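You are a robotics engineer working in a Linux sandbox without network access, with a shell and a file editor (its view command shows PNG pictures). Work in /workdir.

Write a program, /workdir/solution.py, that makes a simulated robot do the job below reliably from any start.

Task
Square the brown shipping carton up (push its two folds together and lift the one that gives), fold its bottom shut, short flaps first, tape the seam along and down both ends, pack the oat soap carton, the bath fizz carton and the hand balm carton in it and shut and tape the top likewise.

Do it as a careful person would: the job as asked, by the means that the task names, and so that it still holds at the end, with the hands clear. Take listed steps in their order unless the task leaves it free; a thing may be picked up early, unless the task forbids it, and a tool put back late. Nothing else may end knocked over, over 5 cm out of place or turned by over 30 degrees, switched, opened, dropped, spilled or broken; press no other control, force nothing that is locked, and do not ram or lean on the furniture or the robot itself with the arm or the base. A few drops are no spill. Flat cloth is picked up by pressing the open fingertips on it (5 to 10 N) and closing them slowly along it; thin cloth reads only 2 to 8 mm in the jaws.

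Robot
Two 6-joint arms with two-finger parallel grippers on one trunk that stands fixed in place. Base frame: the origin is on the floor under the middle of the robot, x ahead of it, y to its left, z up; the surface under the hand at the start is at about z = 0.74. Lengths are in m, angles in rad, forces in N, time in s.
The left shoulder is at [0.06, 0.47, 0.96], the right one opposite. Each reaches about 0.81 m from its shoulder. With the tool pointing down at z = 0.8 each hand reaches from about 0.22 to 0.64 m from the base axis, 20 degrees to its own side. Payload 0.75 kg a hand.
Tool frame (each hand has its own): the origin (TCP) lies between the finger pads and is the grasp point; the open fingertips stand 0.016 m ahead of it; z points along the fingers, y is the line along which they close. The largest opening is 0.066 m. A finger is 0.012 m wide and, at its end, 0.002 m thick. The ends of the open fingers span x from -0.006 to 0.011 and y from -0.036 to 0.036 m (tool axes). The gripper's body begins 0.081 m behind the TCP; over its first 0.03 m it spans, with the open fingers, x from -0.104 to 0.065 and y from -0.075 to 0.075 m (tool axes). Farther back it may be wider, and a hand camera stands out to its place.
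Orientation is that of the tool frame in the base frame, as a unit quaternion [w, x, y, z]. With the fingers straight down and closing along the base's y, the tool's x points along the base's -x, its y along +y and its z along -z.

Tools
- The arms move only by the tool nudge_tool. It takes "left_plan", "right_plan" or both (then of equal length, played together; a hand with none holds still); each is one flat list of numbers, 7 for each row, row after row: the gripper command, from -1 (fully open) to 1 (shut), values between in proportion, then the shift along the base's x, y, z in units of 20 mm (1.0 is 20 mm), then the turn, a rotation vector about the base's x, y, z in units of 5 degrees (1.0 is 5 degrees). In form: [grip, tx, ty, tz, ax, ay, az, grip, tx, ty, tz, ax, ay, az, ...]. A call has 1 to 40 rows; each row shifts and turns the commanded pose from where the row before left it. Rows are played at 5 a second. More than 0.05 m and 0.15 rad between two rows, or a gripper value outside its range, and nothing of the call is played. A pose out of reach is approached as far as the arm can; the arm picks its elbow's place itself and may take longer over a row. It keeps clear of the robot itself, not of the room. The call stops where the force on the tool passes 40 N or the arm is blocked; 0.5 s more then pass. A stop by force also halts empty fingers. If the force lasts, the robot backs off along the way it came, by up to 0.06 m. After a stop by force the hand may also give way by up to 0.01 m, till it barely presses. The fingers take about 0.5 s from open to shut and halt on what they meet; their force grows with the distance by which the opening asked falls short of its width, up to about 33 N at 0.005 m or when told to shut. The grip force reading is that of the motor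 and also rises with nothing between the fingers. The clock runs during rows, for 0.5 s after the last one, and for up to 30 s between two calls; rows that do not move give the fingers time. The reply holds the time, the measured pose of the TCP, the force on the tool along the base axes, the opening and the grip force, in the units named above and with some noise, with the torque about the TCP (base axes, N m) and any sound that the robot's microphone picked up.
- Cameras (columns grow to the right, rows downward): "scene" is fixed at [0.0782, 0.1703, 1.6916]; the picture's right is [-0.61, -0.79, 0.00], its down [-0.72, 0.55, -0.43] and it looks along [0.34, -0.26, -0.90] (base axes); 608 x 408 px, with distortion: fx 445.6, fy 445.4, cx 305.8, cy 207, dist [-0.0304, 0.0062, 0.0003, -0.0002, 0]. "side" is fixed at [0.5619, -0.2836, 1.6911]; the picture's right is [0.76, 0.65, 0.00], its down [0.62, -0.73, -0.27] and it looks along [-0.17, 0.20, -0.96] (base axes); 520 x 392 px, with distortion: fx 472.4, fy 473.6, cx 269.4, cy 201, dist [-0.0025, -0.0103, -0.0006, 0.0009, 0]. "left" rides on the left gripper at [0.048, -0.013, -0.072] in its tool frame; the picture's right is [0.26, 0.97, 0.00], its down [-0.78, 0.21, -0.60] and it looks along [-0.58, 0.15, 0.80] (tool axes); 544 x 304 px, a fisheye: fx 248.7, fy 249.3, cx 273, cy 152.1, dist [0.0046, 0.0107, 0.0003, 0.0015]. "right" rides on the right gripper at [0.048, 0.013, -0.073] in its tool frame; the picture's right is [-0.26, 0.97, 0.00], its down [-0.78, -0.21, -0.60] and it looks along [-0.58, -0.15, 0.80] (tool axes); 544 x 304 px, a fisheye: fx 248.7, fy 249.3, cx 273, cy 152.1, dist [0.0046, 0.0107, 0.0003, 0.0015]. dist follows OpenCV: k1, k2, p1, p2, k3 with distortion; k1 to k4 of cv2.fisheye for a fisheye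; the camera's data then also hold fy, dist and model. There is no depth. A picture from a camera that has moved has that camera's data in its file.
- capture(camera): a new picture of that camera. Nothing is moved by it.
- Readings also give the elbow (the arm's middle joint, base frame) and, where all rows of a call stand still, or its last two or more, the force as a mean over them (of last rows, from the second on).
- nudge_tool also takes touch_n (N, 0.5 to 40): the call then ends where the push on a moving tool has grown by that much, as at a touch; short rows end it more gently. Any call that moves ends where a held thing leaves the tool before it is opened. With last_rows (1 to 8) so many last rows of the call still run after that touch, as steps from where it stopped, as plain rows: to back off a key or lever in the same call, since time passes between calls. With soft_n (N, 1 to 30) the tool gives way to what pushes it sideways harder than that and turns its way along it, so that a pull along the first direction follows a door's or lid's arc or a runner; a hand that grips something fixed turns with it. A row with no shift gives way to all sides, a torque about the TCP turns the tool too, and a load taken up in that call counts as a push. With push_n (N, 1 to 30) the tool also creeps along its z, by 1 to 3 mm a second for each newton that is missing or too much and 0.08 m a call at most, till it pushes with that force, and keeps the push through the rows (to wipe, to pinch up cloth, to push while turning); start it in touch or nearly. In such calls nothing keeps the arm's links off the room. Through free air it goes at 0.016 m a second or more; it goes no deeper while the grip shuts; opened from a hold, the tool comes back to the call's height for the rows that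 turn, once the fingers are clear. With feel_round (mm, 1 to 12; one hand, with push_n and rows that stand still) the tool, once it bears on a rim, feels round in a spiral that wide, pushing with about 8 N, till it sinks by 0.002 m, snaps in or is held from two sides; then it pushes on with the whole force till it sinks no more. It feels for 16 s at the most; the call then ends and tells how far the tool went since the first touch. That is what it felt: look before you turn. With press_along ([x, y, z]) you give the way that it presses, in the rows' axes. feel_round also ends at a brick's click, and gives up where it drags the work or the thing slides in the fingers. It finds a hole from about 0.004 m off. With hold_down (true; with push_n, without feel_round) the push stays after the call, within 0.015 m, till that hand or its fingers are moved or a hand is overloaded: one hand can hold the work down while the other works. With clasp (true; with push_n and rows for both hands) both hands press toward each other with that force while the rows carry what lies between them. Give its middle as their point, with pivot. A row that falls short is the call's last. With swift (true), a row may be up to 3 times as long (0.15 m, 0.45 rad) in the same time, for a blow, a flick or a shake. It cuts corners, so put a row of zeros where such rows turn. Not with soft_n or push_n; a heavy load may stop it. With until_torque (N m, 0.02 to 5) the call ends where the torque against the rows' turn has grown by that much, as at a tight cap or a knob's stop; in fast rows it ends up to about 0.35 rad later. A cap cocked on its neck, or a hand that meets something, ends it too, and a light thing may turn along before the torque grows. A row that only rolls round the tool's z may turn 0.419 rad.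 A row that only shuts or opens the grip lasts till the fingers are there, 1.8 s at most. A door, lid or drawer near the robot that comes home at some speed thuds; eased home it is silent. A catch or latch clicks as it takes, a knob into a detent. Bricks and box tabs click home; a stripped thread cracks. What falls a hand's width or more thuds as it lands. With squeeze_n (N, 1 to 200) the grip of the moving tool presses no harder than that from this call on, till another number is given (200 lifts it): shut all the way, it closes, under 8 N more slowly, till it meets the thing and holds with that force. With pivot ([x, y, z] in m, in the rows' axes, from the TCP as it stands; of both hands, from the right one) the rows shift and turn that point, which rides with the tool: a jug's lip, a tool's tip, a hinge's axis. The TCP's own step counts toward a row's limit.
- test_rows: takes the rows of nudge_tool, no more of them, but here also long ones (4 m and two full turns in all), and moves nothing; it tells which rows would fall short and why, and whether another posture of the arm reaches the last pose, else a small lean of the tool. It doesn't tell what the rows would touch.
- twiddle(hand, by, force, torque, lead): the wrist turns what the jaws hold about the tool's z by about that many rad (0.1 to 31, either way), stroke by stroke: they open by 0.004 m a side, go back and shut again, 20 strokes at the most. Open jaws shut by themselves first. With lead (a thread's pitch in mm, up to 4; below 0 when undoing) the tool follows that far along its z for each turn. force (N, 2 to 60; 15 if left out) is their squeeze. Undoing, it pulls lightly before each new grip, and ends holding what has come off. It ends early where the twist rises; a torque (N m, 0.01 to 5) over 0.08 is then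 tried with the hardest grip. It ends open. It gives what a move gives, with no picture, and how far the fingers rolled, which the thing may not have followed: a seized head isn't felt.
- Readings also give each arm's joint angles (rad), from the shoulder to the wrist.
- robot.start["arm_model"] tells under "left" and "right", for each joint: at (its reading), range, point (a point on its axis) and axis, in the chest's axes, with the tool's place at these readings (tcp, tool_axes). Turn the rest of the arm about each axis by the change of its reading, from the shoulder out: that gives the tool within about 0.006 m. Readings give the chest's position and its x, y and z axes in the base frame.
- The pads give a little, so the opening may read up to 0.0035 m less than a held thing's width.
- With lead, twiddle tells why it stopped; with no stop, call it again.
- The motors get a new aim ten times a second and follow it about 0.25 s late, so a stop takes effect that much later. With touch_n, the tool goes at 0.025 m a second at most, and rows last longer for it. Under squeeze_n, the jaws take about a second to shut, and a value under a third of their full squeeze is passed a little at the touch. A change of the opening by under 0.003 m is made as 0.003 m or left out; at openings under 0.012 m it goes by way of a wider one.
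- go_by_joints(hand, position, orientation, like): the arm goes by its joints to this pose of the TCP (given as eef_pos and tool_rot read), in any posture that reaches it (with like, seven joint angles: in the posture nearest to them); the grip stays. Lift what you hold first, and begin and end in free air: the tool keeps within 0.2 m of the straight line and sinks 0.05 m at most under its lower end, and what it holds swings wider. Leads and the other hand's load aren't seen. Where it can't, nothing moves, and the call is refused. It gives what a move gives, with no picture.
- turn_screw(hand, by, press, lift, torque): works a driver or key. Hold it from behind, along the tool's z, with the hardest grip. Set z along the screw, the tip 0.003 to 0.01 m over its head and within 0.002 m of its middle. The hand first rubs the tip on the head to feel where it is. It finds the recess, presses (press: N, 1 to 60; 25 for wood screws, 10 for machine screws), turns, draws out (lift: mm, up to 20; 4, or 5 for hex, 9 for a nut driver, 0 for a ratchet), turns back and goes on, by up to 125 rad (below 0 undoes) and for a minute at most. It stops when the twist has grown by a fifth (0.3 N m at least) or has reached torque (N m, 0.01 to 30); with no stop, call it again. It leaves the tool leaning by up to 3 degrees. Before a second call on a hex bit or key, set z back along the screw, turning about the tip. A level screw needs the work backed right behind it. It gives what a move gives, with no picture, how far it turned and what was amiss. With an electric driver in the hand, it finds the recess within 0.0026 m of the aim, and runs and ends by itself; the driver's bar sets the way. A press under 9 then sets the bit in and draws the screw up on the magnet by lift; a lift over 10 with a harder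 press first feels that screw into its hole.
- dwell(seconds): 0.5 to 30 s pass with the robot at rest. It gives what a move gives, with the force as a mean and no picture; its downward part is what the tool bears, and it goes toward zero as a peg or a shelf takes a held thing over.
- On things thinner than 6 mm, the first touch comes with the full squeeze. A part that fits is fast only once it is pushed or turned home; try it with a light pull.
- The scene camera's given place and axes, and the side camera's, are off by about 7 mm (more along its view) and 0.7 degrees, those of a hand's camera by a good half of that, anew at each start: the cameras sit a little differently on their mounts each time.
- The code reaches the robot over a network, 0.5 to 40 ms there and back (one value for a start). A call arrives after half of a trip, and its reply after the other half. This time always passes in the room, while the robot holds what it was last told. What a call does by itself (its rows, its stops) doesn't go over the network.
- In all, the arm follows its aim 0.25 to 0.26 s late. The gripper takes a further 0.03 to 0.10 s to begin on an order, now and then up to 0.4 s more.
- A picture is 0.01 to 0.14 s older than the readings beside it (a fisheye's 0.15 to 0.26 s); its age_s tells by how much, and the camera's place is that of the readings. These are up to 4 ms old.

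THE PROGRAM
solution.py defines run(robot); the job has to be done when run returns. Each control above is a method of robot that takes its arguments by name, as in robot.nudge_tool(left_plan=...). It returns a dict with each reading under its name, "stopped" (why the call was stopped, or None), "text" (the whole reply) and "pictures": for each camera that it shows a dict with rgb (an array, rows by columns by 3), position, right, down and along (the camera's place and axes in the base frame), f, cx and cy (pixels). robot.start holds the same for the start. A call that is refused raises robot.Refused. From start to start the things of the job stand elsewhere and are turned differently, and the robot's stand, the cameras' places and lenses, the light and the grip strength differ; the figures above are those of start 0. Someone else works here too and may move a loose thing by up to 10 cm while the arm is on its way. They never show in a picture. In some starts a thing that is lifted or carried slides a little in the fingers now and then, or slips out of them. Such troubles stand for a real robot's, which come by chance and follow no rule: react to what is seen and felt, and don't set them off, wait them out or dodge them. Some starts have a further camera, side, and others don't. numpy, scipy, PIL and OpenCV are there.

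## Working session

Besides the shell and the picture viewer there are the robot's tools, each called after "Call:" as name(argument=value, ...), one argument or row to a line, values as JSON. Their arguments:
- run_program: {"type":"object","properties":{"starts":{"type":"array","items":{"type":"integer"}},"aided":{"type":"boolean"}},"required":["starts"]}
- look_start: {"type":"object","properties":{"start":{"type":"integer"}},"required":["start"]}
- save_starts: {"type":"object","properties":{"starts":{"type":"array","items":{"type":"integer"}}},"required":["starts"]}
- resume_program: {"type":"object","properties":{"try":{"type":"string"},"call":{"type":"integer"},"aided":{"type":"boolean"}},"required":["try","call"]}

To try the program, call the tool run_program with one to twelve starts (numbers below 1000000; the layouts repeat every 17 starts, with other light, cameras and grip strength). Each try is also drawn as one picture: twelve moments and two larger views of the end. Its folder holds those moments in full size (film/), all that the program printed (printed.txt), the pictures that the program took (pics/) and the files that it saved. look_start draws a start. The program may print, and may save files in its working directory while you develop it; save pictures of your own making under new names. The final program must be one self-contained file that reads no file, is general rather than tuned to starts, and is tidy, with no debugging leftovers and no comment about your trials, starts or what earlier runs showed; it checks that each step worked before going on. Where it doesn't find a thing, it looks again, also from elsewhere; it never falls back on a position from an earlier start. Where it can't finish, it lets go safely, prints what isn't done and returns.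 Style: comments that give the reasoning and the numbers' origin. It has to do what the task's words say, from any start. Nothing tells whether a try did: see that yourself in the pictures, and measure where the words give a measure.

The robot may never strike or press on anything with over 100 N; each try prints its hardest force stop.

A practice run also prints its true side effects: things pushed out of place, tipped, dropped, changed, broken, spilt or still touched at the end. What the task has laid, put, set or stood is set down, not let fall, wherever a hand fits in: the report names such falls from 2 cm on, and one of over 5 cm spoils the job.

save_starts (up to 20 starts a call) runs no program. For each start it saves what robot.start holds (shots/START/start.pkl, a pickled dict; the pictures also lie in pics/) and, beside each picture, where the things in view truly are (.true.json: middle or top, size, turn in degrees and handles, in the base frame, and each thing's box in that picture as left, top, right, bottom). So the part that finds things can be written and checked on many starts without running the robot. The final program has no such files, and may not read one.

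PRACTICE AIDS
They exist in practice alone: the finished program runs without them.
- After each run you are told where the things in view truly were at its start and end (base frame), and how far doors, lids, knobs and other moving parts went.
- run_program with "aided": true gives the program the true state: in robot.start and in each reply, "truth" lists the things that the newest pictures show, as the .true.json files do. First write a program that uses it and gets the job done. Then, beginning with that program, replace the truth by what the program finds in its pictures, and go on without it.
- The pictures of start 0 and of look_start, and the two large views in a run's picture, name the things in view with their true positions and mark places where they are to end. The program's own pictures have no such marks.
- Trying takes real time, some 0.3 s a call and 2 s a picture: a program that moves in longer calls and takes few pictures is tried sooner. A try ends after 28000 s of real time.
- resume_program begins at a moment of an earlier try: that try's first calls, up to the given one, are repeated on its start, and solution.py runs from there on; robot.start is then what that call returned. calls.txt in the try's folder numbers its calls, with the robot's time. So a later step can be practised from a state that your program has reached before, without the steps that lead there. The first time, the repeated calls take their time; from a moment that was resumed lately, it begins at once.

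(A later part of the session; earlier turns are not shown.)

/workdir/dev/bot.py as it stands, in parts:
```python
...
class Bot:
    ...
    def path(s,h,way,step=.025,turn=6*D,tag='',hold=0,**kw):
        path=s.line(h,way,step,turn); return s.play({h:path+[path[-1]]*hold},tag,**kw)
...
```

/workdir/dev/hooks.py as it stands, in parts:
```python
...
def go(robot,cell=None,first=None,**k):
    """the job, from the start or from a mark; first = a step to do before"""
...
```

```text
truly, at the start (base frame, m): oat soap carton middle [0.303, 0.085, 0.764], turned -73.0 degrees; brown shipping carton inside top [0.405, -0.139, 0.818], turned -120.0 degrees; bath fizz carton middle [0.386, 0.096, 0.768], turned -73.0 degrees; hand balm carton middle [0.46, 0.124, 0.765], turned -73.0 degrees; brown shipping carton back bottom flap middle [0.292, -0.246, 0.751], turned to 0.0 degrees (shut 90.0, open 0.0); brown shipping carton back wall middle [0.369, -0.291, 0.751], turned to 178.0 degrees (shut 90.0, open 0.0); brown shipping carton front bottom flap middle [0.367, -0.116, 0.742], turned to 0.0 degrees (shut 90.0, open 0.0); brown shipping carton back top flap middle [0.446, -0.335, 0.751], turned to 0.0 degrees (shut 90.0, open 0.0); green work board middle [0.382, 0.1, 0.744], turned -73.0 degrees; brown shipping carton left bottom flap middle [0.388, -0.088, 0.748], turned to 0.0 degrees (shut 90.0, open 0.0); brown shipping carton left wall middle [0.462, -0.131, 0.748], turned to 2.0 degrees (shut 90.0, open 0.0); brown shipping carton front top flap middle [0.521, -0.206, 0.742], turned to 0.0 degrees (shut 90.0, open 0.0); brown shipping carton left top flap middle [0.535, -0.173, 0.748], turned to 0.0 degrees (shut 90.0, open 0.0); carton leaflet middle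 [0.707, -0.169, 0.873], turned -92.0 degrees; red tape gun middle [0.434, -0.56, 0.769], turned 6.0 degrees
truly, at the end (base frame, m): brown shipping carton middle [0.44, -0.082, 0.792], turned -36.0 degrees; oat soap carton middle [0.387, -0.105, 0.762], turned 53.0 degrees; brown shipping carton inside top [0.395, -0.144, 0.748], turned -36.0 degrees; bath fizz carton middle [0.427, -0.147, 0.766], turned 55.0 degrees; hand balm carton middle [0.393, -0.138, 0.799], turned -125.0 degrees; red tape gun middle [0.44, -0.56, 0.769], turned 6.0 degrees; brown shipping carton back top flap middle [0.374, -0.177, 0.843], turned to 90.4 degrees (shut 90.0, open 0.0); brown shipping carton back wall middle [0.351, -0.207, 0.792], turned to 91.1 degrees (shut 90.0, open 0.0); brown shipping carton right top flap middle [0.454, -0.189, 0.837], turned to 92.5 degrees (shut 90.0, open 0.0); brown shipping carton right wall middle [0.486, -0.211, 0.792], turned to 88.9 degrees (shut 90.0, open 0.0); brown shipping carton left top flap middle [0.336, -0.101, 0.836], turned to 94.1 degrees (shut 90.0, open 0.0); brown shipping carton front top flap middle [0.417, -0.113, 0.843], turned to 90.5 degrees (shut 90.0, open 0.0); brown shipping carton back bottom flap middle [0.374, -0.177, 0.742], turned to 90.0 degrees (shut 90.0, open 0.0)
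truly, parts that move: brown shipping carton back bottom flap turns from 90 (shut) to 0 (open) degrees: 0 at the start, 0 to 90.6 on the way, 90 at the end; brown shipping carton back wall turns from 90 (shut) to 0 (open) degrees: 178 at the start, 45 to 178 on the way, 91.1 at the end; brown shipping carton front bottom flap turns from 90 (shut) to 0 (open) degrees: 0 at the start, 0 to 90.8 on the way, 90 at the end; brown shipping carton back top flap turns from 90 (shut) to 0 (open) degrees: 0 at the start, -2.4 to 90.6 on the way, 90.4 at the end; brown shipping carton left bottom flap turns from 90 (shut) to 0 (open) degrees: 0 at the start, 0 to 159.2 on the way, 89.7 at the end; brown shipping carton left wall turns from 90 (shut) to 0 (open) degrees: 2 at the start, 2 to 135 on the way, 88.9 at the end; brown shipping carton front top flap turns from 90 (shut) to 0 (open) degrees: 0 at the start, -0.4 to 90.5 on the way, 90.5 at the end; brown shipping carton left top flap turns from 90 (shut) to 0 (open) degrees: 0 at the start, -0.6 to 159.2 on the way, 94.1 at the end
Trouble while closing its bottom: the tape gun slipped out of the right hand
Trouble while packing the bath fizz carton: the bath fizz carton slipped out of the left hand
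The carton is packed and taped shut.

start 199: the program ran to its end; ended at 1321 s after 843 calls; force stops 0; side effects: none; picture: runs/113_start199/film.png
truly, at the start (base frame, m): brown shipping carton middle [0.453, -0.174, 0.742], turned -102.0 degrees; oat soap carton middle [0.42, 0.045, 0.764], turned -25.0 degrees; brown shipping carton inside top [0.41, -0.165, 0.818], turned -102.0 degrees; bath fizz carton middle [0.468, 0.113, 0.768], turned -25.0 degrees; hand balm carton middle [0.497, 0.188, 0.765], turned -25.0 degrees; green work board middle [0.462, 0.114, 0.744], turned -25.0 degrees; brown shipping carton back bottom flap middle [0.335, -0.303, 0.751], turned to 0.0 degrees (shut 90.0, open 0.0); brown shipping carton right bottom flap middle [0.332, -0.338, 0.744], turned to -0.0 degrees (shut 90.0, open 0.0); brown shipping carton back wall middle [0.422, -0.321, 0.751], turned to 178.0 degrees (shut 90.0, open 0.0); brown shipping carton front bottom flap middle [0.366, -0.156, 0.742], turned to 0.0 degrees (shut 90.0, open 0.0); brown shipping carton left bottom flap middle [0.377, -0.122, 0.748], turned to 0.0 degrees (shut 90.0, open 0.0); brown shipping carton left wall middle [0.46, -0.14, 0.748], turned to 2.0 degrees (shut 90.0, open 0.0); brown shipping carton back top flap middle [0.509, -0.339, 0.751], turned to 0.0 degrees (shut 90.0, open 0.0); brown shipping carton front top flap middle [0.54, -0.192, 0.742], turned to 0.0 degrees (shut 90.0, open 0.0); brown shipping carton left top flap middle [0.543, -0.157, 0.748], turned to 0.0 degrees (shut 90.0, open 0.0)
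truly, at the end (base frame, m): brown shipping carton middle [0.432, -0.081, 0.792], turned -36.0 degrees; oat soap carton middle [0.384, -0.107, 0.762], turned -125.0 degrees; brown shipping carton inside top [0.387, -0.143, 0.748], turned -36.0 degrees; bath fizz carton middle [0.421, -0.146, 0.766], turned 55.0 degrees; hand balm carton middle [0.386, -0.137, 0.799], turned 55.0 degrees; brown shipping carton back top flap middle [0.366, -0.176, 0.843], turned to 90.3 degrees (shut 90.0, open 0.0); brown shipping carton back wall middle [0.343, -0.207, 0.792], turned to 90.9 degrees (shut 90.0, open 0.0); brown shipping carton left top flap middle [0.328, -0.1, 0.839], turned to 90.7 degrees (shut 90.0, open 0.0); brown shipping carton front top flap middle [0.41, -0.112, 0.843], turned to 90.4 degrees (shut 90.0, open 0.0); brown shipping carton back bottom flap middle [0.366, -0.176, 0.742], turned to 90.0 degrees (shut 90.0, open 0.0); red tape gun middle [0.567, -0.609, 0.769], turned 5.0 degrees
truly, parts that move: brown shipping carton back bottom flap turns from 90 (shut) to 0 (open) degrees: 0 at the start, 0 to 90.5 on the way, 90 at the end; brown shipping carton right bottom flap turns from 90 (shut) to 0 (open) degrees: -0 at the start, -0 to 156.6 on the way, 89.7 at the end; brown shipping carton back wall turns from 90 (shut) to 0 (open) degrees: 178 at the start, 45 to 178 on the way, 90.9 at the end; brown shipping carton front bottom flap turns from 90 (shut) to 0 (open) degrees: 0 at the start, 0 to 90.5 on the way, 90 at the end; brown shipping carton left bottom flap turns from 90 (shut) to 0 (open) degrees: 0 at the start, 0 to 157.9 on the way, 89.7 at the end; brown shipping carton left wall turns from 90 (shut) to 0 (open) degrees: 2 at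 the start, 2 to 135 on the way, 89.1 at the end; brown shipping carton back top flap turns from 90 (shut) to 0 (open) degrees: 0 at the start, -2.5 to 90.4 on the way, 90.3 at the end; brown shipping carton front top flap turns from 90 (shut) to 0 (open) degrees: 0 at the start, -1.3 to 90.4 on the way, 90.4 at the end
The carton is packed and taped shut.

start 200: the program ran to its end; ended at 1322 s after 873 calls; force stops 0; side effects: none; picture: runs/113_start200/film.png
truly, at the start (base frame, m): brown shipping carton middle [0.47, -0.106, 0.742], turned -104.0 degrees; oat soap carton middle [0.352, 0.143, 0.764], turned -63.0 degrees; brown shipping carton inside top [0.427, -0.095, 0.818], turned -104.0 degrees; bath fizz carton middle [0.432, 0.166, 0.768], turned -63.0 degrees; hand balm carton middle [0.501, 0.207, 0.765], turned -63.0 degrees; brown shipping carton front bottom flap middle [0.384, -0.084, 0.742], turned to 0.0 degrees (shut 90.0, open 0.0); brown shipping carton back bottom flap middle [0.347, -0.229, 0.751], turned to 0.0 degrees (shut 90.0, open 0.0); brown shipping carton left bottom flap middle [0.397, -0.051, 0.748], turned to 0.0 degrees (shut 90.0, open 0.0); brown shipping carton back wall middle [0.433, -0.251, 0.751], turned to 178.0 degrees (shut 90.0, open 0.0); brown shipping carton left wall middle [0.479, -0.072, 0.748], turned to 2.0 degrees (shut 90.0, open 0.0); brown shipping carton right bottom flap middle [0.342, -0.264, 0.744], turned to -0.0 degrees (shut 90.0, open 0.0); brown shipping carton front top flap middle [0.556, -0.128, 0.742], turned to 0.0 degrees (shut 90.0, open 0.0); green work board middle [0.427, 0.17, 0.744], turned -63.0 degrees; brown shipping carton left top flap middle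 [0.561, -0.093, 0.748], turned to 0.0 degrees (shut 90.0, open 0.0); brown shipping carton back top flap middle [0.519, -0.273, 0.751], turned to 0.0 degrees (shut 90.0, open 0.0); carton leaflet middle [0.725, -0.082, 0.873], turned -92.0 degrees
truly, at the end (base frame, m): brown shipping carton middle [0.435, -0.074, 0.792], turned -36.0 degrees; oat soap carton middle [0.387, -0.098, 0.762], turned 55.0 degrees; brown shipping carton inside top [0.39, -0.136, 0.748], turned -36.0 degrees; bath fizz carton middle [0.424, -0.137, 0.766], turned -125.0 degrees; hand balm carton middle [0.39, -0.128, 0.799], turned -125.0 degrees; red tape gun middle [0.463, -0.517, 0.769], turned 4.0 degrees; brown shipping carton back top flap middle [0.371, -0.17, 0.843], turned to 90.3 degrees (shut 90.0, open 0.0); brown shipping carton back wall middle [0.348, -0.201, 0.792], turned to 91.9 degrees (shut 90.0, open 0.0); brown shipping carton left top flap middle [0.333, -0.094, 0.837], turned to 93.1 degrees (shut 90.0, open 0.0); brown shipping carton front top flap middle [0.412, -0.105, 0.843], turned to 90.4 degrees (shut 90.0, open 0.0); brown shipping carton back bottom flap middle [0.371, -0.17, 0.742], turned to 90.0 degrees (shut 90.0, open 0.0); green work board middle [0.428, 0.17, 0.744], turned -63.0 degrees
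truly, parts that move: brown shipping carton front bottom flap turns from 90 (shut) to 0 (open) degrees: 0 at the start, 0 to 90.5 on the way, 90 at the end; brown shipping carton back bottom flap turns from 90 (shut) to 0 (open) degrees: 0 at the start, 0 to 90.4 on the way, 90 at the end; brown shipping carton left bottom flap turns from 90 (shut) to 0 (open) degrees: 0 at the start, 0 to 159.5 on the way, 89.7 at the end; brown shipping carton back wall turns from 90 (shut) to 0 (open) degrees: 178 at the start, 45 to 178 on the way, 91.9 at the end; brown shipping carton left wall turns from 90 (shut) to 0 (open) degrees: 2 at the start, 2 to 135 on the way, 88.1 at the end; brown shipping carton right bottom flap turns from 90 (shut) to 0 (open) degrees: -0 at the start, -0 to 157.4 on the way, 89.7 at the end; brown shipping carton front top flap turns from 90 (shut) to 0 (open) degrees: 0 at the start, -0.2 to 90.4 on the way, 90.4 at the end; brown shipping carton left top flap turns from 90 (shut) to 0 (open) degrees: 0 at the start, -0.1 to 160.9 on the way, 93.1 at the end
The carton is packed and taped shut.

start 201: the program ran to its end; ended at 1341 s after 857 calls; force stops 0; side effects: none; picture: runs/113_start201/film.png
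truly, at the start (base frame, m): brown shipping carton middle [0.431, -0.242, 0.742], turned -113.0 degrees; oat soap carton middle [0.467, 0.181, 0.764], turned 133.0 degrees; brown shipping carton inside top [0.39, -0.225, 0.818], turned -113.0 degrees; bath fizz carton middle [0.397, 0.136, 0.768], turned 133.0 degrees; hand balm carton middle [0.342, 0.077, 0.765], turned 133.0 degrees; brown shipping carton left bottom flap middle [0.367, -0.177, 0.748], turned to 0.0 degrees (shut 90.0, open 0.0); brown shipping carton left wall middle [0.445, -0.209, 0.748], turned to 2.0 degrees (shut 90.0, open 0.0); brown shipping carton front bottom flap middle [0.349, -0.207, 0.742], turned to 0.0 degrees (shut 90.0, open 0.0); brown shipping carton back wall middle [0.373, -0.38, 0.751], turned to 178.0 degrees (shut 90.0, open 0.0); brown shipping carton back bottom flap middle [0.291, -0.346, 0.751], turned to 0.0 degrees (shut 90.0, open 0.0); brown shipping carton left top flap middle [0.523, -0.242, 0.748], turned to 0.0 degrees (shut 90.0, open 0.0); brown shipping carton front top flap middle [0.513, -0.276, 0.742], turned to 0.0 degrees (shut 90.0, open 0.0); brown shipping carton right bottom flap middle [0.282, -0.38, 0.744], turned to -0.0 degrees (shut 90.0, open 0.0); brown shipping carton back top flap middle [0.455, -0.414, 0.751], turned to 0.0 degrees (shut 90.0, open 0.0); green work board middle [0.402, 0.133, 0.744], turned 133.0 degrees; carton leaflet middle [0.72, -0.231, 0.873], turned -94.0 degrees
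truly, at the end (base frame, m): brown shipping carton middle [0.431, -0.079, 0.792], turned -36.0 degrees; oat soap carton middle [0.378, -0.104, 0.762], turned 54.0 degrees; brown shipping carton inside top [0.385, -0.141, 0.748], turned -36.0 degrees; bath fizz carton middle [0.419, -0.146, 0.766], turned 54.0 degrees; hand balm carton middle [0.384, -0.137, 0.799], turned 55.0 degrees; brown shipping carton back top flap middle [0.364, -0.173, 0.843], turned to 90.3 degrees (shut 90.0, open 0.0); brown shipping carton back wall middle [0.342, -0.204, 0.792], turned to 91.0 degrees (shut 90.0, open 0.0); red tape gun middle [0.486, -0.599, 0.769], turned 25.0 degrees; brown shipping carton front top flap middle [0.408, -0.11, 0.843], turned to 90.4 degrees (shut 90.0, open 0.0); brown shipping carton left top flap middle [0.327, -0.098, 0.837], turned to 92.5 degrees (shut 90.0, open 0.0); brown shipping carton back bottom flap middle [0.364, -0.173, 0.742], turned to 90.0 degrees (shut 90.0, open 0.0)
truly, parts that move: brown shipping carton left bottom flap turns from 90 (shut) to 0 (open) degrees: 0 at the start, 0 to 157 on the way, 89.7 at the end; brown shipping carton left wall turns from 90 (shut) to 0 (open) degrees: 2 at the start, 2 to 135 on the way, 89 at the end; brown shipping carton front bottom flap turns from 90 (shut) to 0 (open) degrees: 0 at the start, 0 to 90.6 on the way, 90 at the end; brown shipping carton back wall turns from 90 (shut) to 0 (open) degrees: 178 at the start, 45 to 178 on the way, 91 at the end; brown shipping carton back bottom flap turns from 90 (shut) to 0 (open) degrees: 0 at the start, 0 to 90.5 on the way, 90 at the end; brown shipping carton left top flap turns from 90 (shut) to 0 (open) degrees: 0 at the start, -0.8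 to 156.8 on the way, 92.5 at the end; brown shipping carton front top flap turns from 90 (shut) to 0 (open) degrees: 0 at the start, -0.2 to 90.5 on the way, 90.4 at the end; brown shipping carton right bottom flap turns from 90 (shut) to 0 (open) degrees: -0 at the start, -0 to 160.4 on the way, 89.7 at the end
The carton is packed and taped shut.
```

View /workdir/runs/113_start191/film.png

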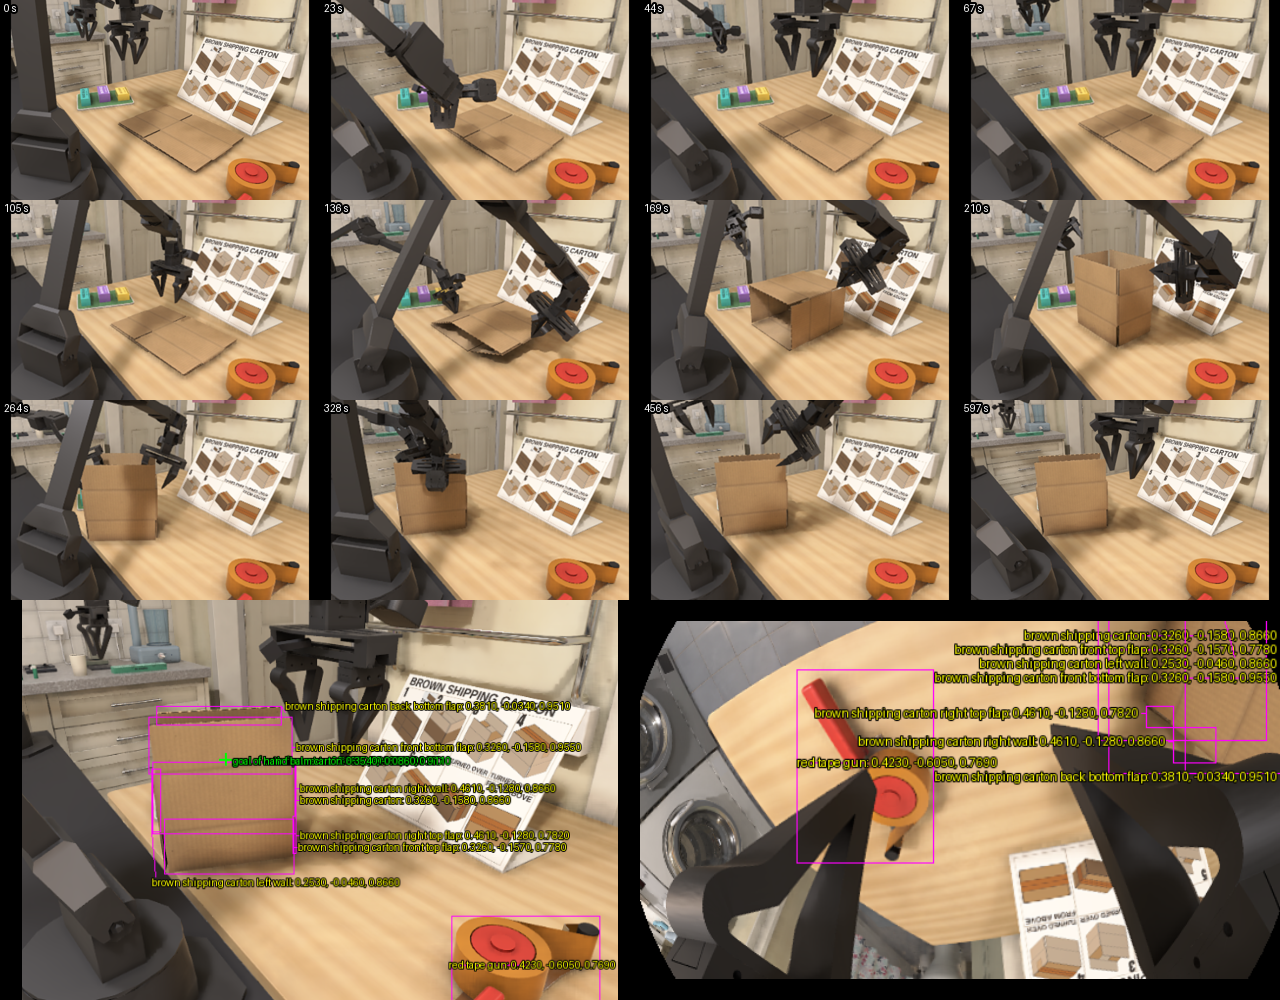

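```bash
cd /workdir && cp solution.py dev/solution_113.py && cat src/60_moving.py && sed -n 1,145p src/55_cell.py
```

```text
# ======================================================================================
# Moving the carton. The two arms share only a small part of the table, so each step first
# has the carton brought to a site that suits it.
#
# A fingertip has a good hold on card when it points within 16 degrees of square at it, or
# when it is tipped so far that the finger's back touches. In between it slides.
# ======================================================================================

SWIVELS, EITHER_WAY = (0, -12, 12, -24, 24), (0, 180)


def floppy(cell):
    """Until its bottom is taped, the table's friction would shear or trip the squared carton."""
    return cell.carton.posture != "flat" and not cell.sealed


def sliding(cell, goal, arm, touch, push, swivels=SWIVELS):
    """A hand's way while the carton slides to `goal`, in the frame of its present site:
    above, near, touching, pushing, going along in stages, and all that in reverse."""
    start = cell.carton.frame
    stages = [start.inverse() @ between(start, goal, part) for part in np.linspace(0, 1, 5)]
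    coming = [touch.shifted(0.08 * Z - 0.04 * unit(push)), touch.shifted(-0.015 * unit(push)), touch, touch.but(push=push)]
    along = [coming[-1].shifted(0.013 * floppy(cell) * Z).within(stage) for stage in stages]
    return Way(arm, coming + along + [aim.within(stages[-1]) for aim in coming[::-1]], swivels, EITHER_WAY)


def dragging(cell, goal, u=(RIGHT_FOLD - END) / 2):
    """The flat carton under the right fingertips. They cannot turn it; they only twist on it."""
    touch = Aim(vec(u, 0, 0.012), slanted(90, 0), WIDEST)
    return [sliding(cell, goal, cell.right, touch, -7 * Z, (0, -45, 45, 90))]


def steering(cell, goal):
    """The flat carton under both hands, far apart. The left one reaches it with a finger's back."""
    touch = Aim(vec(-0.08, 0, 0.008), slanted(0, 44, -90))
    return [sliding(cell, goal, cell.left, touch, -8 * Z, (0, 20, -20, 40, 60)), *dragging(cell, goal, 0.17)]


def clasping(cell, goal):
    """The squared carton's ends between the backs of the fingers, so high that the hands' rails
    pass over the flaps and the robot's platform.

    Lying open, it shears back toward flat until a wall meets a finger's back, which slopes by
    23 degrees. So the right hand then stands steeper, and holds it within 4 degrees of square.
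    Once it is taped, the fingers keep beside the tape. They also slant by more than 45 degrees,
    since steeper ones can catch on the stiffened walls and drag the carton along as they leave.
    """
    carton = cell.carton
    height = max(0.096, carton.shape()[..., 2].max() - 0.1)
    middle = vec(height * np.tan(carton.skew) * carton.lies, 0.035 * bool(cell.sealed), height)
    usual = (46, (*SWIVELS, -36)) if cell.sealed else (35, SWIVELS)
    holds = usual, (27, SWIVELS[:3]) if carton.posture == "lying" else usual
    return [sliding(cell, goal, arm, Aim(middle + arm.side * END * X, slanted(90 + 90 * arm.side, slant, 90 * arm.side)),
                    -7 * arm.side * X, swivels) for arm, (slant, swivels) in zip(cell.arms, holds)]


def catch_up(cell):
    """Make up for what two clasping hands lag on the level. How far apart they are is up to the carton."""
    line = unit(cell.right.tip - cell.left.tip)
    spread = (cell.right.miss - cell.left.miss)[:3] @ line / 2 * line
    for arm in cell.arms:
        arm.bias = arm.bias + np.r_[(arm.miss[:3] - arm.side * spread)[:2].clip(-0.015, 0.015), 0, 0, 0, 0]
    cell.move({arm: arm.aim for arm in cell.arms}, rest=2)


def carry(cell, stance, ways, lifts):
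    """Follow the ways of a clasp or a drag. Going up, the arms lag by as much as 15 mm, and
    unequally. So at each of the aims numbered in `lifts`, their heights are put right."""
    def follow(first, last, **options):
        stance.move({way.arm: way.aims[first:last] for way in ways}, **options)

    follow(1, 2, rest=2)
    cell.trim(*stance.styles)
    follow(2, 4, step=0.005)
    biases = {arm: arm.bias for arm in stance.styles}
    for first, last in zip([3, *lifts], [*lifts, -5]):
        follow(first + 1, last + 1, step=0.008, turn=4 * DEG, rest=2)
        if last > 0:
            cell.trim(*stance.styles, only=Z, within=0.003)
    if cell.carton.posture == "flat":  # pressed to the table, it holds the hands back by 10 to 30 mm
        cell.trim(*stance.styles, only=(X, Y), within=0.003, at_most=0.045)
    elif not lifts:  # sliding under its own weight, by 5 to 10 mm
        catch_up(cell)
    for arm, bias in biases.items():
        arm.bias = bias
    follow(-4, -3, step=0.006, rest=2)
    follow(-3, None, step=0.012, rest=0)


def shift(cell, goal, means):
    """Slide the carton over the table to `goal`, and look where it has got to."""
    stance = stand_by(cell, *means(cell, goal))
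    carry(cell, stance, means(cell, goal), [4] * floppy(cell))
    cell.note_carton(cell.carton.but(frame=goal))
    locate(cell, cell.carton)


def search_site(cell, needs, means):
    """A site with good ease that is not needlessly far, and its ease: by trying at random,
    first round the usual site and then ever closer round the best one."""
    here, best = cell.carton.frame, (-np.inf, None, None)
    outline = here.local(cell.carton.outline())
    for k, scale in enumerate([*[1.2] * 100, *np.geomspace(1, 0.1, 250)]):
        near = needs.usual if k < 100 else best[1]
        x, y, yaw = (*near.p[:2], near.yaw) + scale * cell.random.normal(size=3) * (0.03, 0.05, 12 * DEG)
        site = on_table(x, y, here.yaw if means is dragging else yaw)
        floor = best[0] + apart(here, site)
        ease = cell.ease(needs, site, floor) if floor < 1 else floor
        if ease > floor:
            # The way there needs only half as much ease as the work.
            passed = [here.local(between(here, site, part).world(outline)) for part in (0.5, 0.75)]
            ease = min(ease, 2 * cell.ease(Needs(means(cell, site), np.vstack(passed)), here, floor / 2))
        if ease > floor:
            best = ease - apart(here, site), site, ease
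    return best[1:]


def choose_site(cell, needs, means):
    """The search can get stuck in a poor place; then it starts over."""
    results = [search_site(cell, needs, means)]
    while len(results) < 5 and results[-1][1] < 0.6:
        results.append(search_site(cell, needs, means))
    return max(results, key=lambda result: result[1])


def bring(cell, needs, means=clasping, least=0.15):
    """Try to have the carton stand where `needs` are met with at least that ease."""
    for share in 0.6, 0.5, 0.3, 0, 0:  # a shift lands some 5 mm and 3 degrees off, so the demands sink
        now = cell.ease(needs, cell.carton.frame)
        site, best = choose_site(cell, needs, means) if now < 0.55 else (None, 0)
        if now > max(least, share * best) or best < least:
            break
        shift(cell, site, means)
    return cell.ease(needs, cell.carton.frame) > least
# ======================================================================================
# Knowing where the things are, and choosing where to work
# ======================================================================================

@dataclass(frozen=True)
class Way:
    """The aims that a hand will pass, in the frame of its work. It may take any style among
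    the `swivels` and `spins` (see `Aim.within`), and come close to the things it `touches`."""

    arm: Arm
    aims: list
    swivels: tuple = (0,)
    spins: tuple = (0,)
    touches: tuple = ("carton",)
    held: np.ndarray = None  # what it will then carry, as in `Arm`
    load: tuple = NO_LOAD


@dataclass(frozen=True)
class Needs:
    """What a step needs of the carton's site: ways for the hands, and room for `swept` points.
    The search for a site begins at the `usual` one, which follows from the arms' reach."""

    ways: list
    swept: np.ndarray
    usual: Frame = None


class Cell(Rig):
    """The rig, together with what it knows of the things."""

    def __init__(self, robot):
        super().__init__(robot)
        self.carton = self.gun = None
        self.home = None     # where the gun belongs, from when it is picked up until it is back
        self.hanging = None  # how the gun sits in the right hand (see `gun_grip`)
        self.strips = Counter()  # how many strips of tape were begun, by the carton's posture
        self.sealed, self.packed = [], []  # the postures in which tape was seen to hold; the goods inside

    def note_carton(self, carton):
        self.carton, self.things["carton"] = carton, carton.blocks()

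    def note_gun(self, frame):
        self.gun, self.things["tape gun"] = frame, gun_blocks(frame)

    def judge(self, way, site, enough=1.0, floor=-np.inf):
        """The best style for a way at a site: its ease, the style, and the wrist's bend.

        An ease of 1 means 10 degrees short of every joint's end, 15 mm clear of all things, and
        0.8 N m to spare. The search ends at `enough`, and spends no time on what is under `floor`.
        """
        arm, blocks, best = way.arm, self.blocks(*way.touches), (floor, None, None)
        for style in itertools.product(way.swivels, way.spins):
            aims = [aim.within(site, *style) for aim in way.aims]
            room, bend = arm.best_bend(aims)
            ease = room / (10 * DEG)
            for aim in aims:
                if ease > best[0]:
                    q = arm.solve(aim.tip, aim.R, bend)
                    ease = min(ease, clearance(arm.shape(q, aim.gap, way.held, bare=0.03), blocks) / 0.015,
                               arm.reserve(q, way.load) / 0.8 if way.load[1] else ease)
            if ease > best[0]:
                best = ease, style, bend
            if ease >= enough:
                break
        return best

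    def ease(self, needs, site, floor=-np.inf):
        """The least ease among the ways and the swept room of `needs`, up to 1."""
        least = min(1, clearance(site.world(needs.swept), self.blocks("table", "carton")) / 0.015)
        for way in needs.ways:
            if least > floor:
                least = min(least, self.judge(way, site, least, floor)[0])
        return least

    def look(self, arm, target, distance=0.34, unlike=(), side=Z, cone=1.2):
        """A picture of `target` from a free place near the hand, but away from earlier views.

        The place lies toward `side`, give or take `cone` as much sideways. A hand that holds
        something down stays where it is.
        """
        if arm.busy:
            return [View(self, arm)]

        def cost(aim):
            eye = Frame(aim.tip, aim.R)(*MOUNT[arm.name].p)
            novelty = min([0.15] + [length(eye - view.eye.p) for view in unlike])
            return np.abs(arm.solve(aim.tip, aim.R) - arm.q) @ SWING - 8 * novelty

        neighbour = self.other(arm).cloud()
        gap = WIDEST if arm.held is None else arm.aim.gap
        aims = [looking(arm, target + distance * unit(side + cone * self.random.uniform(-1, 1, 3) * (1, 1, 0)), target,
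                        self.random.uniform(-100, 100)).but(gap=gap) for _ in range(400)]
        for aim in sorted(aims, key=cost):
            q = arm.solve(aim.tip, aim.R)
            if arm.comfortable(q):
                points, sight = arm.shape(q, gap, arm.held), np.linspace(aim.tip, target, 8)
                if clearance(points, self.blocks()) > 0.04 and neighbour.query([*points, *sight])[0].min() > 0.05:
                    route = self.route(arm, aim, 1, attempts=40)
                    if route:
                        self.follow(arm, route, gap)
                        return [View(self, arm)]
        return []


def identify(cell, views, points):
    """Find every thing in the calibrated views, and level the calibration on their heights."""
    carton, found, height = find_carton(views, Carton(on_table(0.4, -0.15, -90 * DEG)), 0.22, 66 * DEG)
    goods = {name: find_good(views, name, vec(0.45, 0.1), 0.4, TABLE + BOARD[2]) for name in GOODS}
    gun = find_gun(views, vec(0.45, -0.5), 0.4)
    missing = [name for name, thing in {"flat carton": found > 0.55, "tape gun": gun, **goods}.items() if not thing]
    if missing:
        raise Trouble("cannot find the " + " and the ".join(missing))
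    level = np.mean([height, gun.p[2] - TABLE - GUN_HEIGHT]
                    + [good.frame.p[2] - good.half[2] - TABLE - BOARD[2] for good in goods.values()])
    for arm in cell.arms:
        arm.errors[14] -= level
        arm.aim = arm.aim.shifted(-level * Z)
    for view in views:
        view.place()
    cell.note_carton(carton)
    cell.note_gun(on_table(*gun.p[:2], gun.yaw, GUN_HEIGHT))
    cell.things.update({name: [good] for name, good in goods.items()})
    cell.things["board"] = [find_board(views, goods.values())]
    cell.things["leaflet"] = [find_leaflet(points - level * Z, cell.random)]


def take_stock(cell):
    """Calibrate the arms and find the things; what is missed is looked for from other places."""
    # Until they are found: room for low things anywhere, and for tall ones at the back.
    cell.things["unknown"] = [Block((0.15, -0.8, 0.7), (1, 0.6, 0.86)), Block((0.55, -0.6, 0.7), (1, 0.2, 1.01))]
    cell.park(*cell.arms)
    views = survey(cell, scatter=0.03 if cell.left.errors.any() else 0.0)
    identify(cell, views, calibrate(cell, views))
    del cell.things["unknown"]


def bottom_confirmed(cell, carton, views):
    """Whether tape shows where this carton would have its bottom. If need be, views of its ends are added."""
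    for arm in cell.arms:
        if tape_seen(views, carton.bottom).sum() < 3:
            views += cell.look(arm, carton.bottom(arm.side * END, 0, -0.02), 0.28, views, carton.frame.R @ vec(arm.side, 0, 1), 0.5)
    return tape_seen(views, carton.bottom).sum() >= 3
```

```bash
cd /workdir && cat src/64_flaps.py; sed -n 190,260p src/55_cell.py; cat dev/stub_full.py; awk '$1>=150' runs/113_start191/calls.txt | awk '{printf "%s:%d%s ", $1,$2,substr($4,1,1)}' | cut -c1-1800
```

```text
# ======================================================================================
# Folding the flaps. Aims are given in the frame of the carton's mouth, at the hinges' height.
# Opposite flaps are pushed at the same time, so that the light carton stays where it is.
# ======================================================================================

LEVEL = 78 * DEG  # a flap that reads more than this is down; the pictures err by up to 10 degrees


def on_flap(hinge, out, angle, radius, off, force):
    """A point `off` a flap's outer face and a force square onto it, at an angle in degrees."""
    along = np.cos(angle * DEG) * Z - np.sin(angle * DEG) * out
    normal = np.cos(angle * DEG) * out + np.sin(angle * DEG) * Z
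    return hinge + radius * along + off * normal, -force * normal


def at_short_flap(arm, angle, off=0.003, force=0.0, gap=None, radius=0.05):
    """The inner finger on the flap. The outer one passes down just outside the end wall."""
    gap = gap or np.interp(angle, (100, 130), (WIDEST, 0.054))
    out, R = arm.side * X, slanted(90 + 90 * arm.side, 22, 90 * arm.side)
    point, push = on_flap(HALF_LENGTH * out - UNDER * Z, out, angle, radius, off, force)
    return Aim(point + gap / 2 * R[:, 1] * np.sign(R[:, 1] @ out), R, gap, push)


def tucking(cell):
    return [Way(arm, [at_short_flap(arm, 0, 0.03, radius=0.11), *(at_short_flap(arm, angle, 0.015) for angle in (0, 60, 130)),
                      at_short_flap(arm, 90, 0.06)], spins=EITHER_WAY) for arm in cell.arms]


def at_long_flap(arm, angle, off=0.006, force=0.0, radius=0.055):
    """The left hand, shut, has the far flap. The right one's open fingers keep the carton straight."""
    out = -arm.side * Y
    point, push = on_flap(HALF_WIDTH * out, out, angle, radius, off, force)
    return Aim(point, slanted(90, 28, 180), WIDEST, push) if arm.side > 0 else Aim(point, slanted(-55, 35), 0, push)


# The left hand astride the seam, holding both flaps for the tape to begin; then waiting
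# aside; then pinning the carton beside the tape.
ASTRIDE = Aim(vec(-0.04, 0, CARD / 2), slanted(-35, 35), WIDEST)
ASIDE = Aim(vec(-0.01, 0.12, 0.06), slanted(-70, 48), 0.05)
PINNING = ASIDE.but(tip=vec(0.005, 0.051, CARD / 2))


def folding(cell):
    after = {cell.left: [ASTRIDE, ASTRIDE.shifted(0.04 * Z), ASIDE, PINNING], cell.right: []}
    return [Way(arm, [at_long_flap(arm, 0, 0.035, radius=0.1), *(at_long_flap(arm, angle, 0.015) for angle in (0, 45, 90)),
                      *after[arm]]) for arm in cell.arms]


def at_the_mouth(cell, ways):
    """The same ways in the carton's own frame."""
    return [replace(way, aims=[aim.shifted(cell.carton.rim * Z) for aim in way.aims]) for way in ways]


def closing_needs(cell):
    return Needs(at_the_mouth(cell, [taping(cell), *folding(cell), *tucking(cell)]),
                 cell.carton.frame.local(cell.carton.outline()), on_table(0.36, -0.13, -32 * DEG))


def stand_at_the_mouth(cell, ways):
    stance = stand_by(cell, *at_the_mouth(cell, ways))
    stance.site = cell.carton.mouth
    return stance


def tuck(cell):
    """Fold the short flaps in so far that they spring back to level, where they let the long ones pass.

    They come back by 60 to 70 degrees. So from 130 degrees on, each hand pinches its flap against
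    the end wall: first to a gap that means 160 degrees, and if that proves too little, closer.
    """
    for closest in 0.022, 0.016, 0.011:
        stance = stand_at_the_mouth(cell, tucking(cell))
        stance.move({arm: at_short_flap(arm, 0, 0.016) for arm in cell.arms}, rest=2)
        cell.trim(*cell.arms)
        for angles in (0, 10, 20, 30, 45), (60, 75, 90), (100, 110, 120, 130):
            stance.move({arm: [at_short_flap(arm, angle, force=min(4, angle / 5)) for angle in angles] for arm in cell.arms},
                        step=0.005, rest=2)
            cell.trim(*cell.arms, tries=1, within=0.004)
        for angle, gap in zip((140, 148, 155, 160), np.geomspace(0.046, closest, 4)):
            stance.move({arm: at_short_flap(arm, angle, gap=gap) for arm in cell.arms}, step=0.004, rest=3, squeeze_n=12)
        stance.move({arm: at_short_flap(arm, 130) for arm in cell.arms}, step=0.006, rest=2)
        stance.move({way.arm: [at_short_flap(way.arm, 90, 0.02), way.aims[-1], way.aims[0]] for way in tucking(cell)}, step=0.01)
        locate(cell, cell.carton.but(flaps=TUCKED))
        if cell.carton.flaps[:2].min() > LEVEL:
            return
    raise Trouble("the short flaps do not stay down")


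def shut_states(cell):
    """The carton with its upper flaps down. Once a strip of tape was begun, their edges may not show."""
    return [cell.carton.but(flaps=SHUT, taped=taped) for taped in {False, cell.strips[cell.carton.posture] > 0}]


def fold(cell):
    """Fold the long flaps down. They spring back, so the left hand stays on them."""
    left, right = cell.arms
    stance = stand_at_the_mouth(cell, folding(cell))
    stance.move({arm: at_long_flap(arm, 0, 0.014) for arm in cell.arms}, rest=2)
    cell.trim(left, right)
    for angles in (0, 8, 16), (23, 30), (40, 50), (60, 70), (80, 90):
        stance.move({arm: [at_long_flap(arm, angle, force=np.clip((angle - rest) / 3, 0, 6)) for angle in angles]
                     for arm, rest in zip((right, left), cell.carton.flaps[2:] / DEG)}, step=0.005, rest=2)
        cell.trim(left, right, tries=1, within=0.003)
    for arm in cell.arms:
        arm.bias = np.zeros(6)
    # The right hand shuts to make room, and pins the carton while the left one slides astride.
    stance.move({right: at_long_flap(right, 90, CARD / 2, 4, 0.047).but(gap=0), left: at_long_flap(left, 90, force=5)}, step=0.004, rest=2)
    stance.move({right: at_long_flap(right, 90, CARD / 2, 12, 0.047).but(gap=0)})
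    lightly = ASTRIDE.but(push=-4 * Z).shifted(0.004 * Z)
    stance.move({left: [lightly.but(gap=0).shifted(vec(0.01, 0.02, 0)), lightly.but(gap=0.04), lightly]}, step=0.004, turn=3 * DEG, rest=2)
    cell.trim(left, tries=3, within=0.006, only=stance.site.R @ Y, at_most=0.04)  # the sliding finger drags
    left.bias = np.zeros(6)
    stance.move({left: ASTRIDE.but(push=-14 * Z)}, rest=2)
    cell.bear(left, Z)
    stance.move({right: [at_long_flap(right, 90, 0.02, 0, 0.04).but(gap=0),
                         at_long_flap(right, 90, 0.1, radius=-0.02).shifted(0.06 * X)]}, step=0.012)
    cell.note_carton(cell.carton.but(flaps=SHUT))
    locate(cell, *shut_states(cell))
    if cell.carton.flaps[2:].min() < LEVEL:
        raise Trouble("a long flap is not down")
    def move(self, ways, **options):
        return self.cell.move({arm: [aim.within(self.site, *self.styles[arm]) for aim in listed(way)]
                               for arm, way in ways.items()}, **options)

    def tip(self, arm):
        return self.site.local(arm.tip)


def stand_by(cell, *ways):
    """Take a stance at the carton and look once more: someone may have moved it meanwhile.

    From so near, the views can confirm its place, but are too narrow to find a new one.
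    """
    stance = Stance(cell, cell.carton.frame, *ways)
    views = [View(cell, arm) for arm in stance.styles if arm.held is None]
    views = views or cell.look(cell.left, cell.carton.outline().mean(0), 0.38)
    cell.travel(stance.hindrances())
    carton, found, *_ = fit_carton(views, cell.carton, 0.003)
    if found > 0.42 and apart(stance.site, carton.frame) < 0.007:
        if len(views) > 1:
            cell.note_carton(carton)
            stance.site = carton.frame
        return stance
    locate(cell, cell.carton)
    if apart(stance.site, cell.carton.frame) > 0.015:
        raise Trouble("the carton was not where it had been seen")
    return Stance(cell, cell.carton.frame, *ways)


def still_there(view, frame, shape, name):
    """A thing's frame, refined by a last view from near by; trouble if it has been moved."""
    def frame_at(*numbers):
        return frame @ Frame(vec(*numbers[:3]), Rz(numbers[3]))

    numbers, found, _ = fit(lambda *n: frame_at(*n).world(shape), np.zeros(4), (0.003, 0.003, 0.001, DEG), tones([view]), (12, 8, 5, 3))
    if found < 0.4 or length(numbers[:3]) > 0.007:
        raise Trouble(f"the {name} was not where it had been seen")
    return frame_at(*numbers)
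import sys; sys.path.insert(0,'/workdir/dev')
from hooks import *
def run(robot): go(robot,goods=1,patience=3)
150:217n 151:219g 152:220n 153:221g 154:222n 155:222c 156:223n 157:223c 158:225n 159:226n 160:227n 161:229n 162:231n 163:236n 164:238n 165:241n 166:242n 167:243g 168:244n 169:244c 170:245n 171:246g 172:247n 173:247c 174:249g 175:250g 176:251n 177:251c 178:252n 179:252c 180:254n 181:255n 182:256n 183:260n 184:261n 185:263n 186:265n 187:268n 188:269n 189:271n 190:272n 191:274n 192:275n 193:276n 194:277n 195:282n 196:284g 197:285n 198:285c 199:286g 200:287n 201:287c 202:290g 203:292g 204:295n 205:298g 206:299g 207:300g 208:301n 209:301c 210:302n 211:302c 212:304n 213:305n 214:306n 215:308n 216:309n 217:311n 218:312n 219:314n 220:315n 221:317n 222:318n 223:320n 224:321n 225:322n 226:324n 227:328n 228:330n 229:331n 230:334n 231:335n 232:335c 233:337g 234:338n 235:338c 236:340n 237:340c 238:341g 239:342n 240:342c 241:344n 242:344c 243:346g 244:347n 245:347c 246:351n 247:352g 248:354n 249:354c 250:355g 251:356n 252:356c 253:357g 254:358n 255:358c 256:360g 257:362n 258:362c 259:386n 260:387g 261:388n 262:388c 263:389g 264:391n 265:391c 266:392g 267:394n 268:394c 269:395g 270:396n 271:396c 272:422n 273:423g 274:424n 275:424c 276:426g 277:427n 278:427c 279:429g 280:430n 281:430c 282:432g 283:433n 284:433c 285:455n 286:456g 287:457n 288:457c 289:458g 290:459n 291:459c 292:461g 293:462n 294:462c 295:464g 296:465n 297:465c 298:497n 299:498g 300:499n 301:499c 302:500g 303:501n 304:501c 305:503g 306:504n 307:504c 308:505g 309:506n 310:506c 311:538n 312:539g 313:540n 314:540c 315:541g 316:543n 317:543c 318:545g 319:546n 320:546c 321:548g 322:549n 323:549c 324:580n 325:581g 326:583n 327:583c 328:583g 329:585n 330:585c 331:587g 332:588n 333:588c 334:589g 335:590n 336:590c 337:593g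 338:595g 339:597g 
```

```bash
cd /workdir && cat > solution.py <<'E'
import sys; sys.path.insert(0,'/workdir/dev')
from hooks import *
def run(robot): go(robot,goods=1,patience=2,stop=lambda what,name,cell: what=='turning it over',watch=('fold',))
E
ls runs/113_start191/pics | grep png | tr '\n' ' '
```

```text
000_left.png 000_right.png 000_scene.png 000_side.png 009_right.png 013_right.png 016_right.png 020_right.png 024_right.png 028_right.png 031_right.png 036_right.png 041_right.png 046_left.png 050_left.png 055_left.png 060_left.png 064_left.png 068_left.png 071_left.png 075_left.png 080_left.png 085_right.png 100_left.png 103_right.png 110_left.png 113_right.png 141_left.png 145_right.png 153_left.png 155_right.png 173_left.png 177_right.png 184_left.png 186_right.png 199_left.png 203_right.png 208_left.png 210_right.png 231_left.png 234_right.png 243_left.png 245_right.png 268_left.png 271_right.png 273_left.png 276_right.png 278_left.png 282_right.png 286_left.png 289_right.png 292_left.png 295_right.png 300_left.png 303_right.png 306_left.png 309_right.png 314_left.png 317_right.png 320_left.png 323_right.png 328_left.png 331_right.png 334_left.png 337_right.png 342_left.png 345_right.png 348_left.png 351_right.png 356_left.png 359_right.png 362_left.png 365_right.png 370_left.png 373_right.png 376_left.png 379_right.png 
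```

Call:
run_program(
  starts=[191],
  aided=true,
)

```text
start 191: the program ran to its end; ended at 512 s after 354 calls; force stops 0; side effects: none; picture: runs/114_start191/film.png
truly, at the start (base frame, m): brown shipping carton middle [0.492, -0.207, 0.742], turned -84.0 degrees; oat soap carton middle [0.487, 0.091, 0.764], turned 71.0 degrees; brown shipping carton inside top [0.448, -0.212, 0.818], turned -84.0 degrees; bath fizz carton middle [0.414, 0.132, 0.768], turned 71.0 degrees; hand balm carton middle [0.337, 0.153, 0.765], turned 71.0 degrees; brown shipping carton left bottom flap middle [0.404, -0.181, 0.748], turned to 0.0 degrees (shut 90.0, open 0.0); brown shipping carton front bottom flap middle [0.404, -0.216, 0.742], turned to 0.0 degrees (shut 90.0, open 0.0); brown shipping carton left wall middle [0.489, -0.172, 0.748], turned to 2.0 degrees (shut 90.0, open 0.0); green work board middle [0.414, 0.127, 0.744], turned 71.0 degrees; brown shipping carton back bottom flap middle [0.418, -0.365, 0.751], turned to 0.0 degrees (shut 90.0, open 0.0); brown shipping carton right bottom flap middle [0.425, -0.4, 0.744], turned to -0.0 degrees (shut 90.0, open 0.0); brown shipping carton back wall middle [0.507, -0.357, 0.751], turned to 178.0 degrees (shut 90.0, open 0.0); brown shipping carton left top flap middle [0.573, -0.164, 0.748], turned to 0.0 degrees (shut 90.0, open 0.0); brown shipping carton right wall middle [0.51, -0.392, 0.744], turned to 2.0 degrees (shut 90.0, open 0.0); brown shipping carton front top flap middle [0.581, -0.199, 0.742], turned to 0.0 degrees (shut 90.0, open 0.0); brown shipping carton back top flap middle [0.595, -0.348, 0.751], turned to 0.0 degrees (shut 90.0, open 0.0)
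truly, at the end (base frame, m): brown shipping carton middle [0.336, -0.212, 0.866], turned -35.0 degrees; oat soap carton middle [0.487, 0.091, 0.764], turned 71.0 degrees; brown shipping carton inside top [0.38, -0.149, 0.911], turned -35.0 degrees; bath fizz carton middle [0.414, 0.132, 0.768], turned 71.0 degrees; hand balm carton middle [0.337, 0.153, 0.765], turned 71.0 degrees; brown shipping carton right bottom flap middle [0.439, -0.191, 0.911], turned to 92.9 degrees (shut 90.0, open 0.0); brown shipping carton left bottom flap middle [0.318, -0.106, 0.911], turned to 94.0 degrees (shut 90.0, open 0.0); brown shipping carton right wall middle [0.471, -0.212, 0.866], turned to 90.7 degrees (shut 90.0, open 0.0); brown shipping carton left wall middle [0.287, -0.085, 0.866], turned to 90.7 degrees (shut 90.0, open 0.0); brown shipping carton front bottom flap middle [0.358, -0.181, 0.917], turned to 90.5 degrees (shut 90.0, open 0.0); brown shipping carton back bottom flap middle [0.4, -0.116, 0.917], turned to 90.5 degrees (shut 90.0, open 0.0); brown shipping carton back wall middle [0.422, -0.085, 0.866], turned to 89.3 degrees (shut 90.0, open 0.0); brown shipping carton right top flap middle [0.471, -0.212, 0.782], turned to -0.0 degrees (shut 90.0, open 0.0); brown shipping carton left top flap middle [0.287, -0.085, 0.782], turned to 0.0 degrees (shut 90.0, open 0.0); brown shipping carton front top flap middle [0.336, -0.212, 0.778], turned to 0.4 degrees (shut 90.0, open 0.0); brown shipping carton back top flap middle [0.421, -0.086, 0.778], turned to 1.6 degrees (shut 90.0, open 0.0)
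truly, parts that move: brown shipping carton left bottom flap turns from 90 (shut) to 0 (open) degrees: 0 at the start, 0 to 158.6 on the way, 94 at the end; brown shipping carton front bottom flap turns from 90 (shut) to 0 (open) degrees: 0 at the start, -0.3 to 90.7 on the way, 90.5 at the end; brown shipping carton left wall turns from 90 (shut) to 0 (open) degrees: 2 at the start, 2 to 135 on the way, 90.7 at the end; brown shipping carton back bottom flap turns from 90 (shut) to 0 (open) degrees: 0 at the start, 0 to 90.6 on the way, 90.5 at the end; brown shipping carton right bottom flap turns from 90 (shut) to 0 (open) degrees: -0 at the start, -0 to 160.1 on the way, 92.9 at the end; brown shipping carton back wall turns from 90 (shut) to 0 (open) degrees: 178 at the start, 45 to 178 on the way, 89.3 at the end; brown shipping carton left top flap turns from 90 (shut) to 0 (open) degrees: 0 at the start, 0 to 0 on the way, 0 at the end; brown shipping carton right wall turns from 90 (shut) to 0 (open) degrees: 2 at the start, 2 to 135 on the way, 90.7 at the end
stopped at 354
calls 354 t 512 wall 697
```

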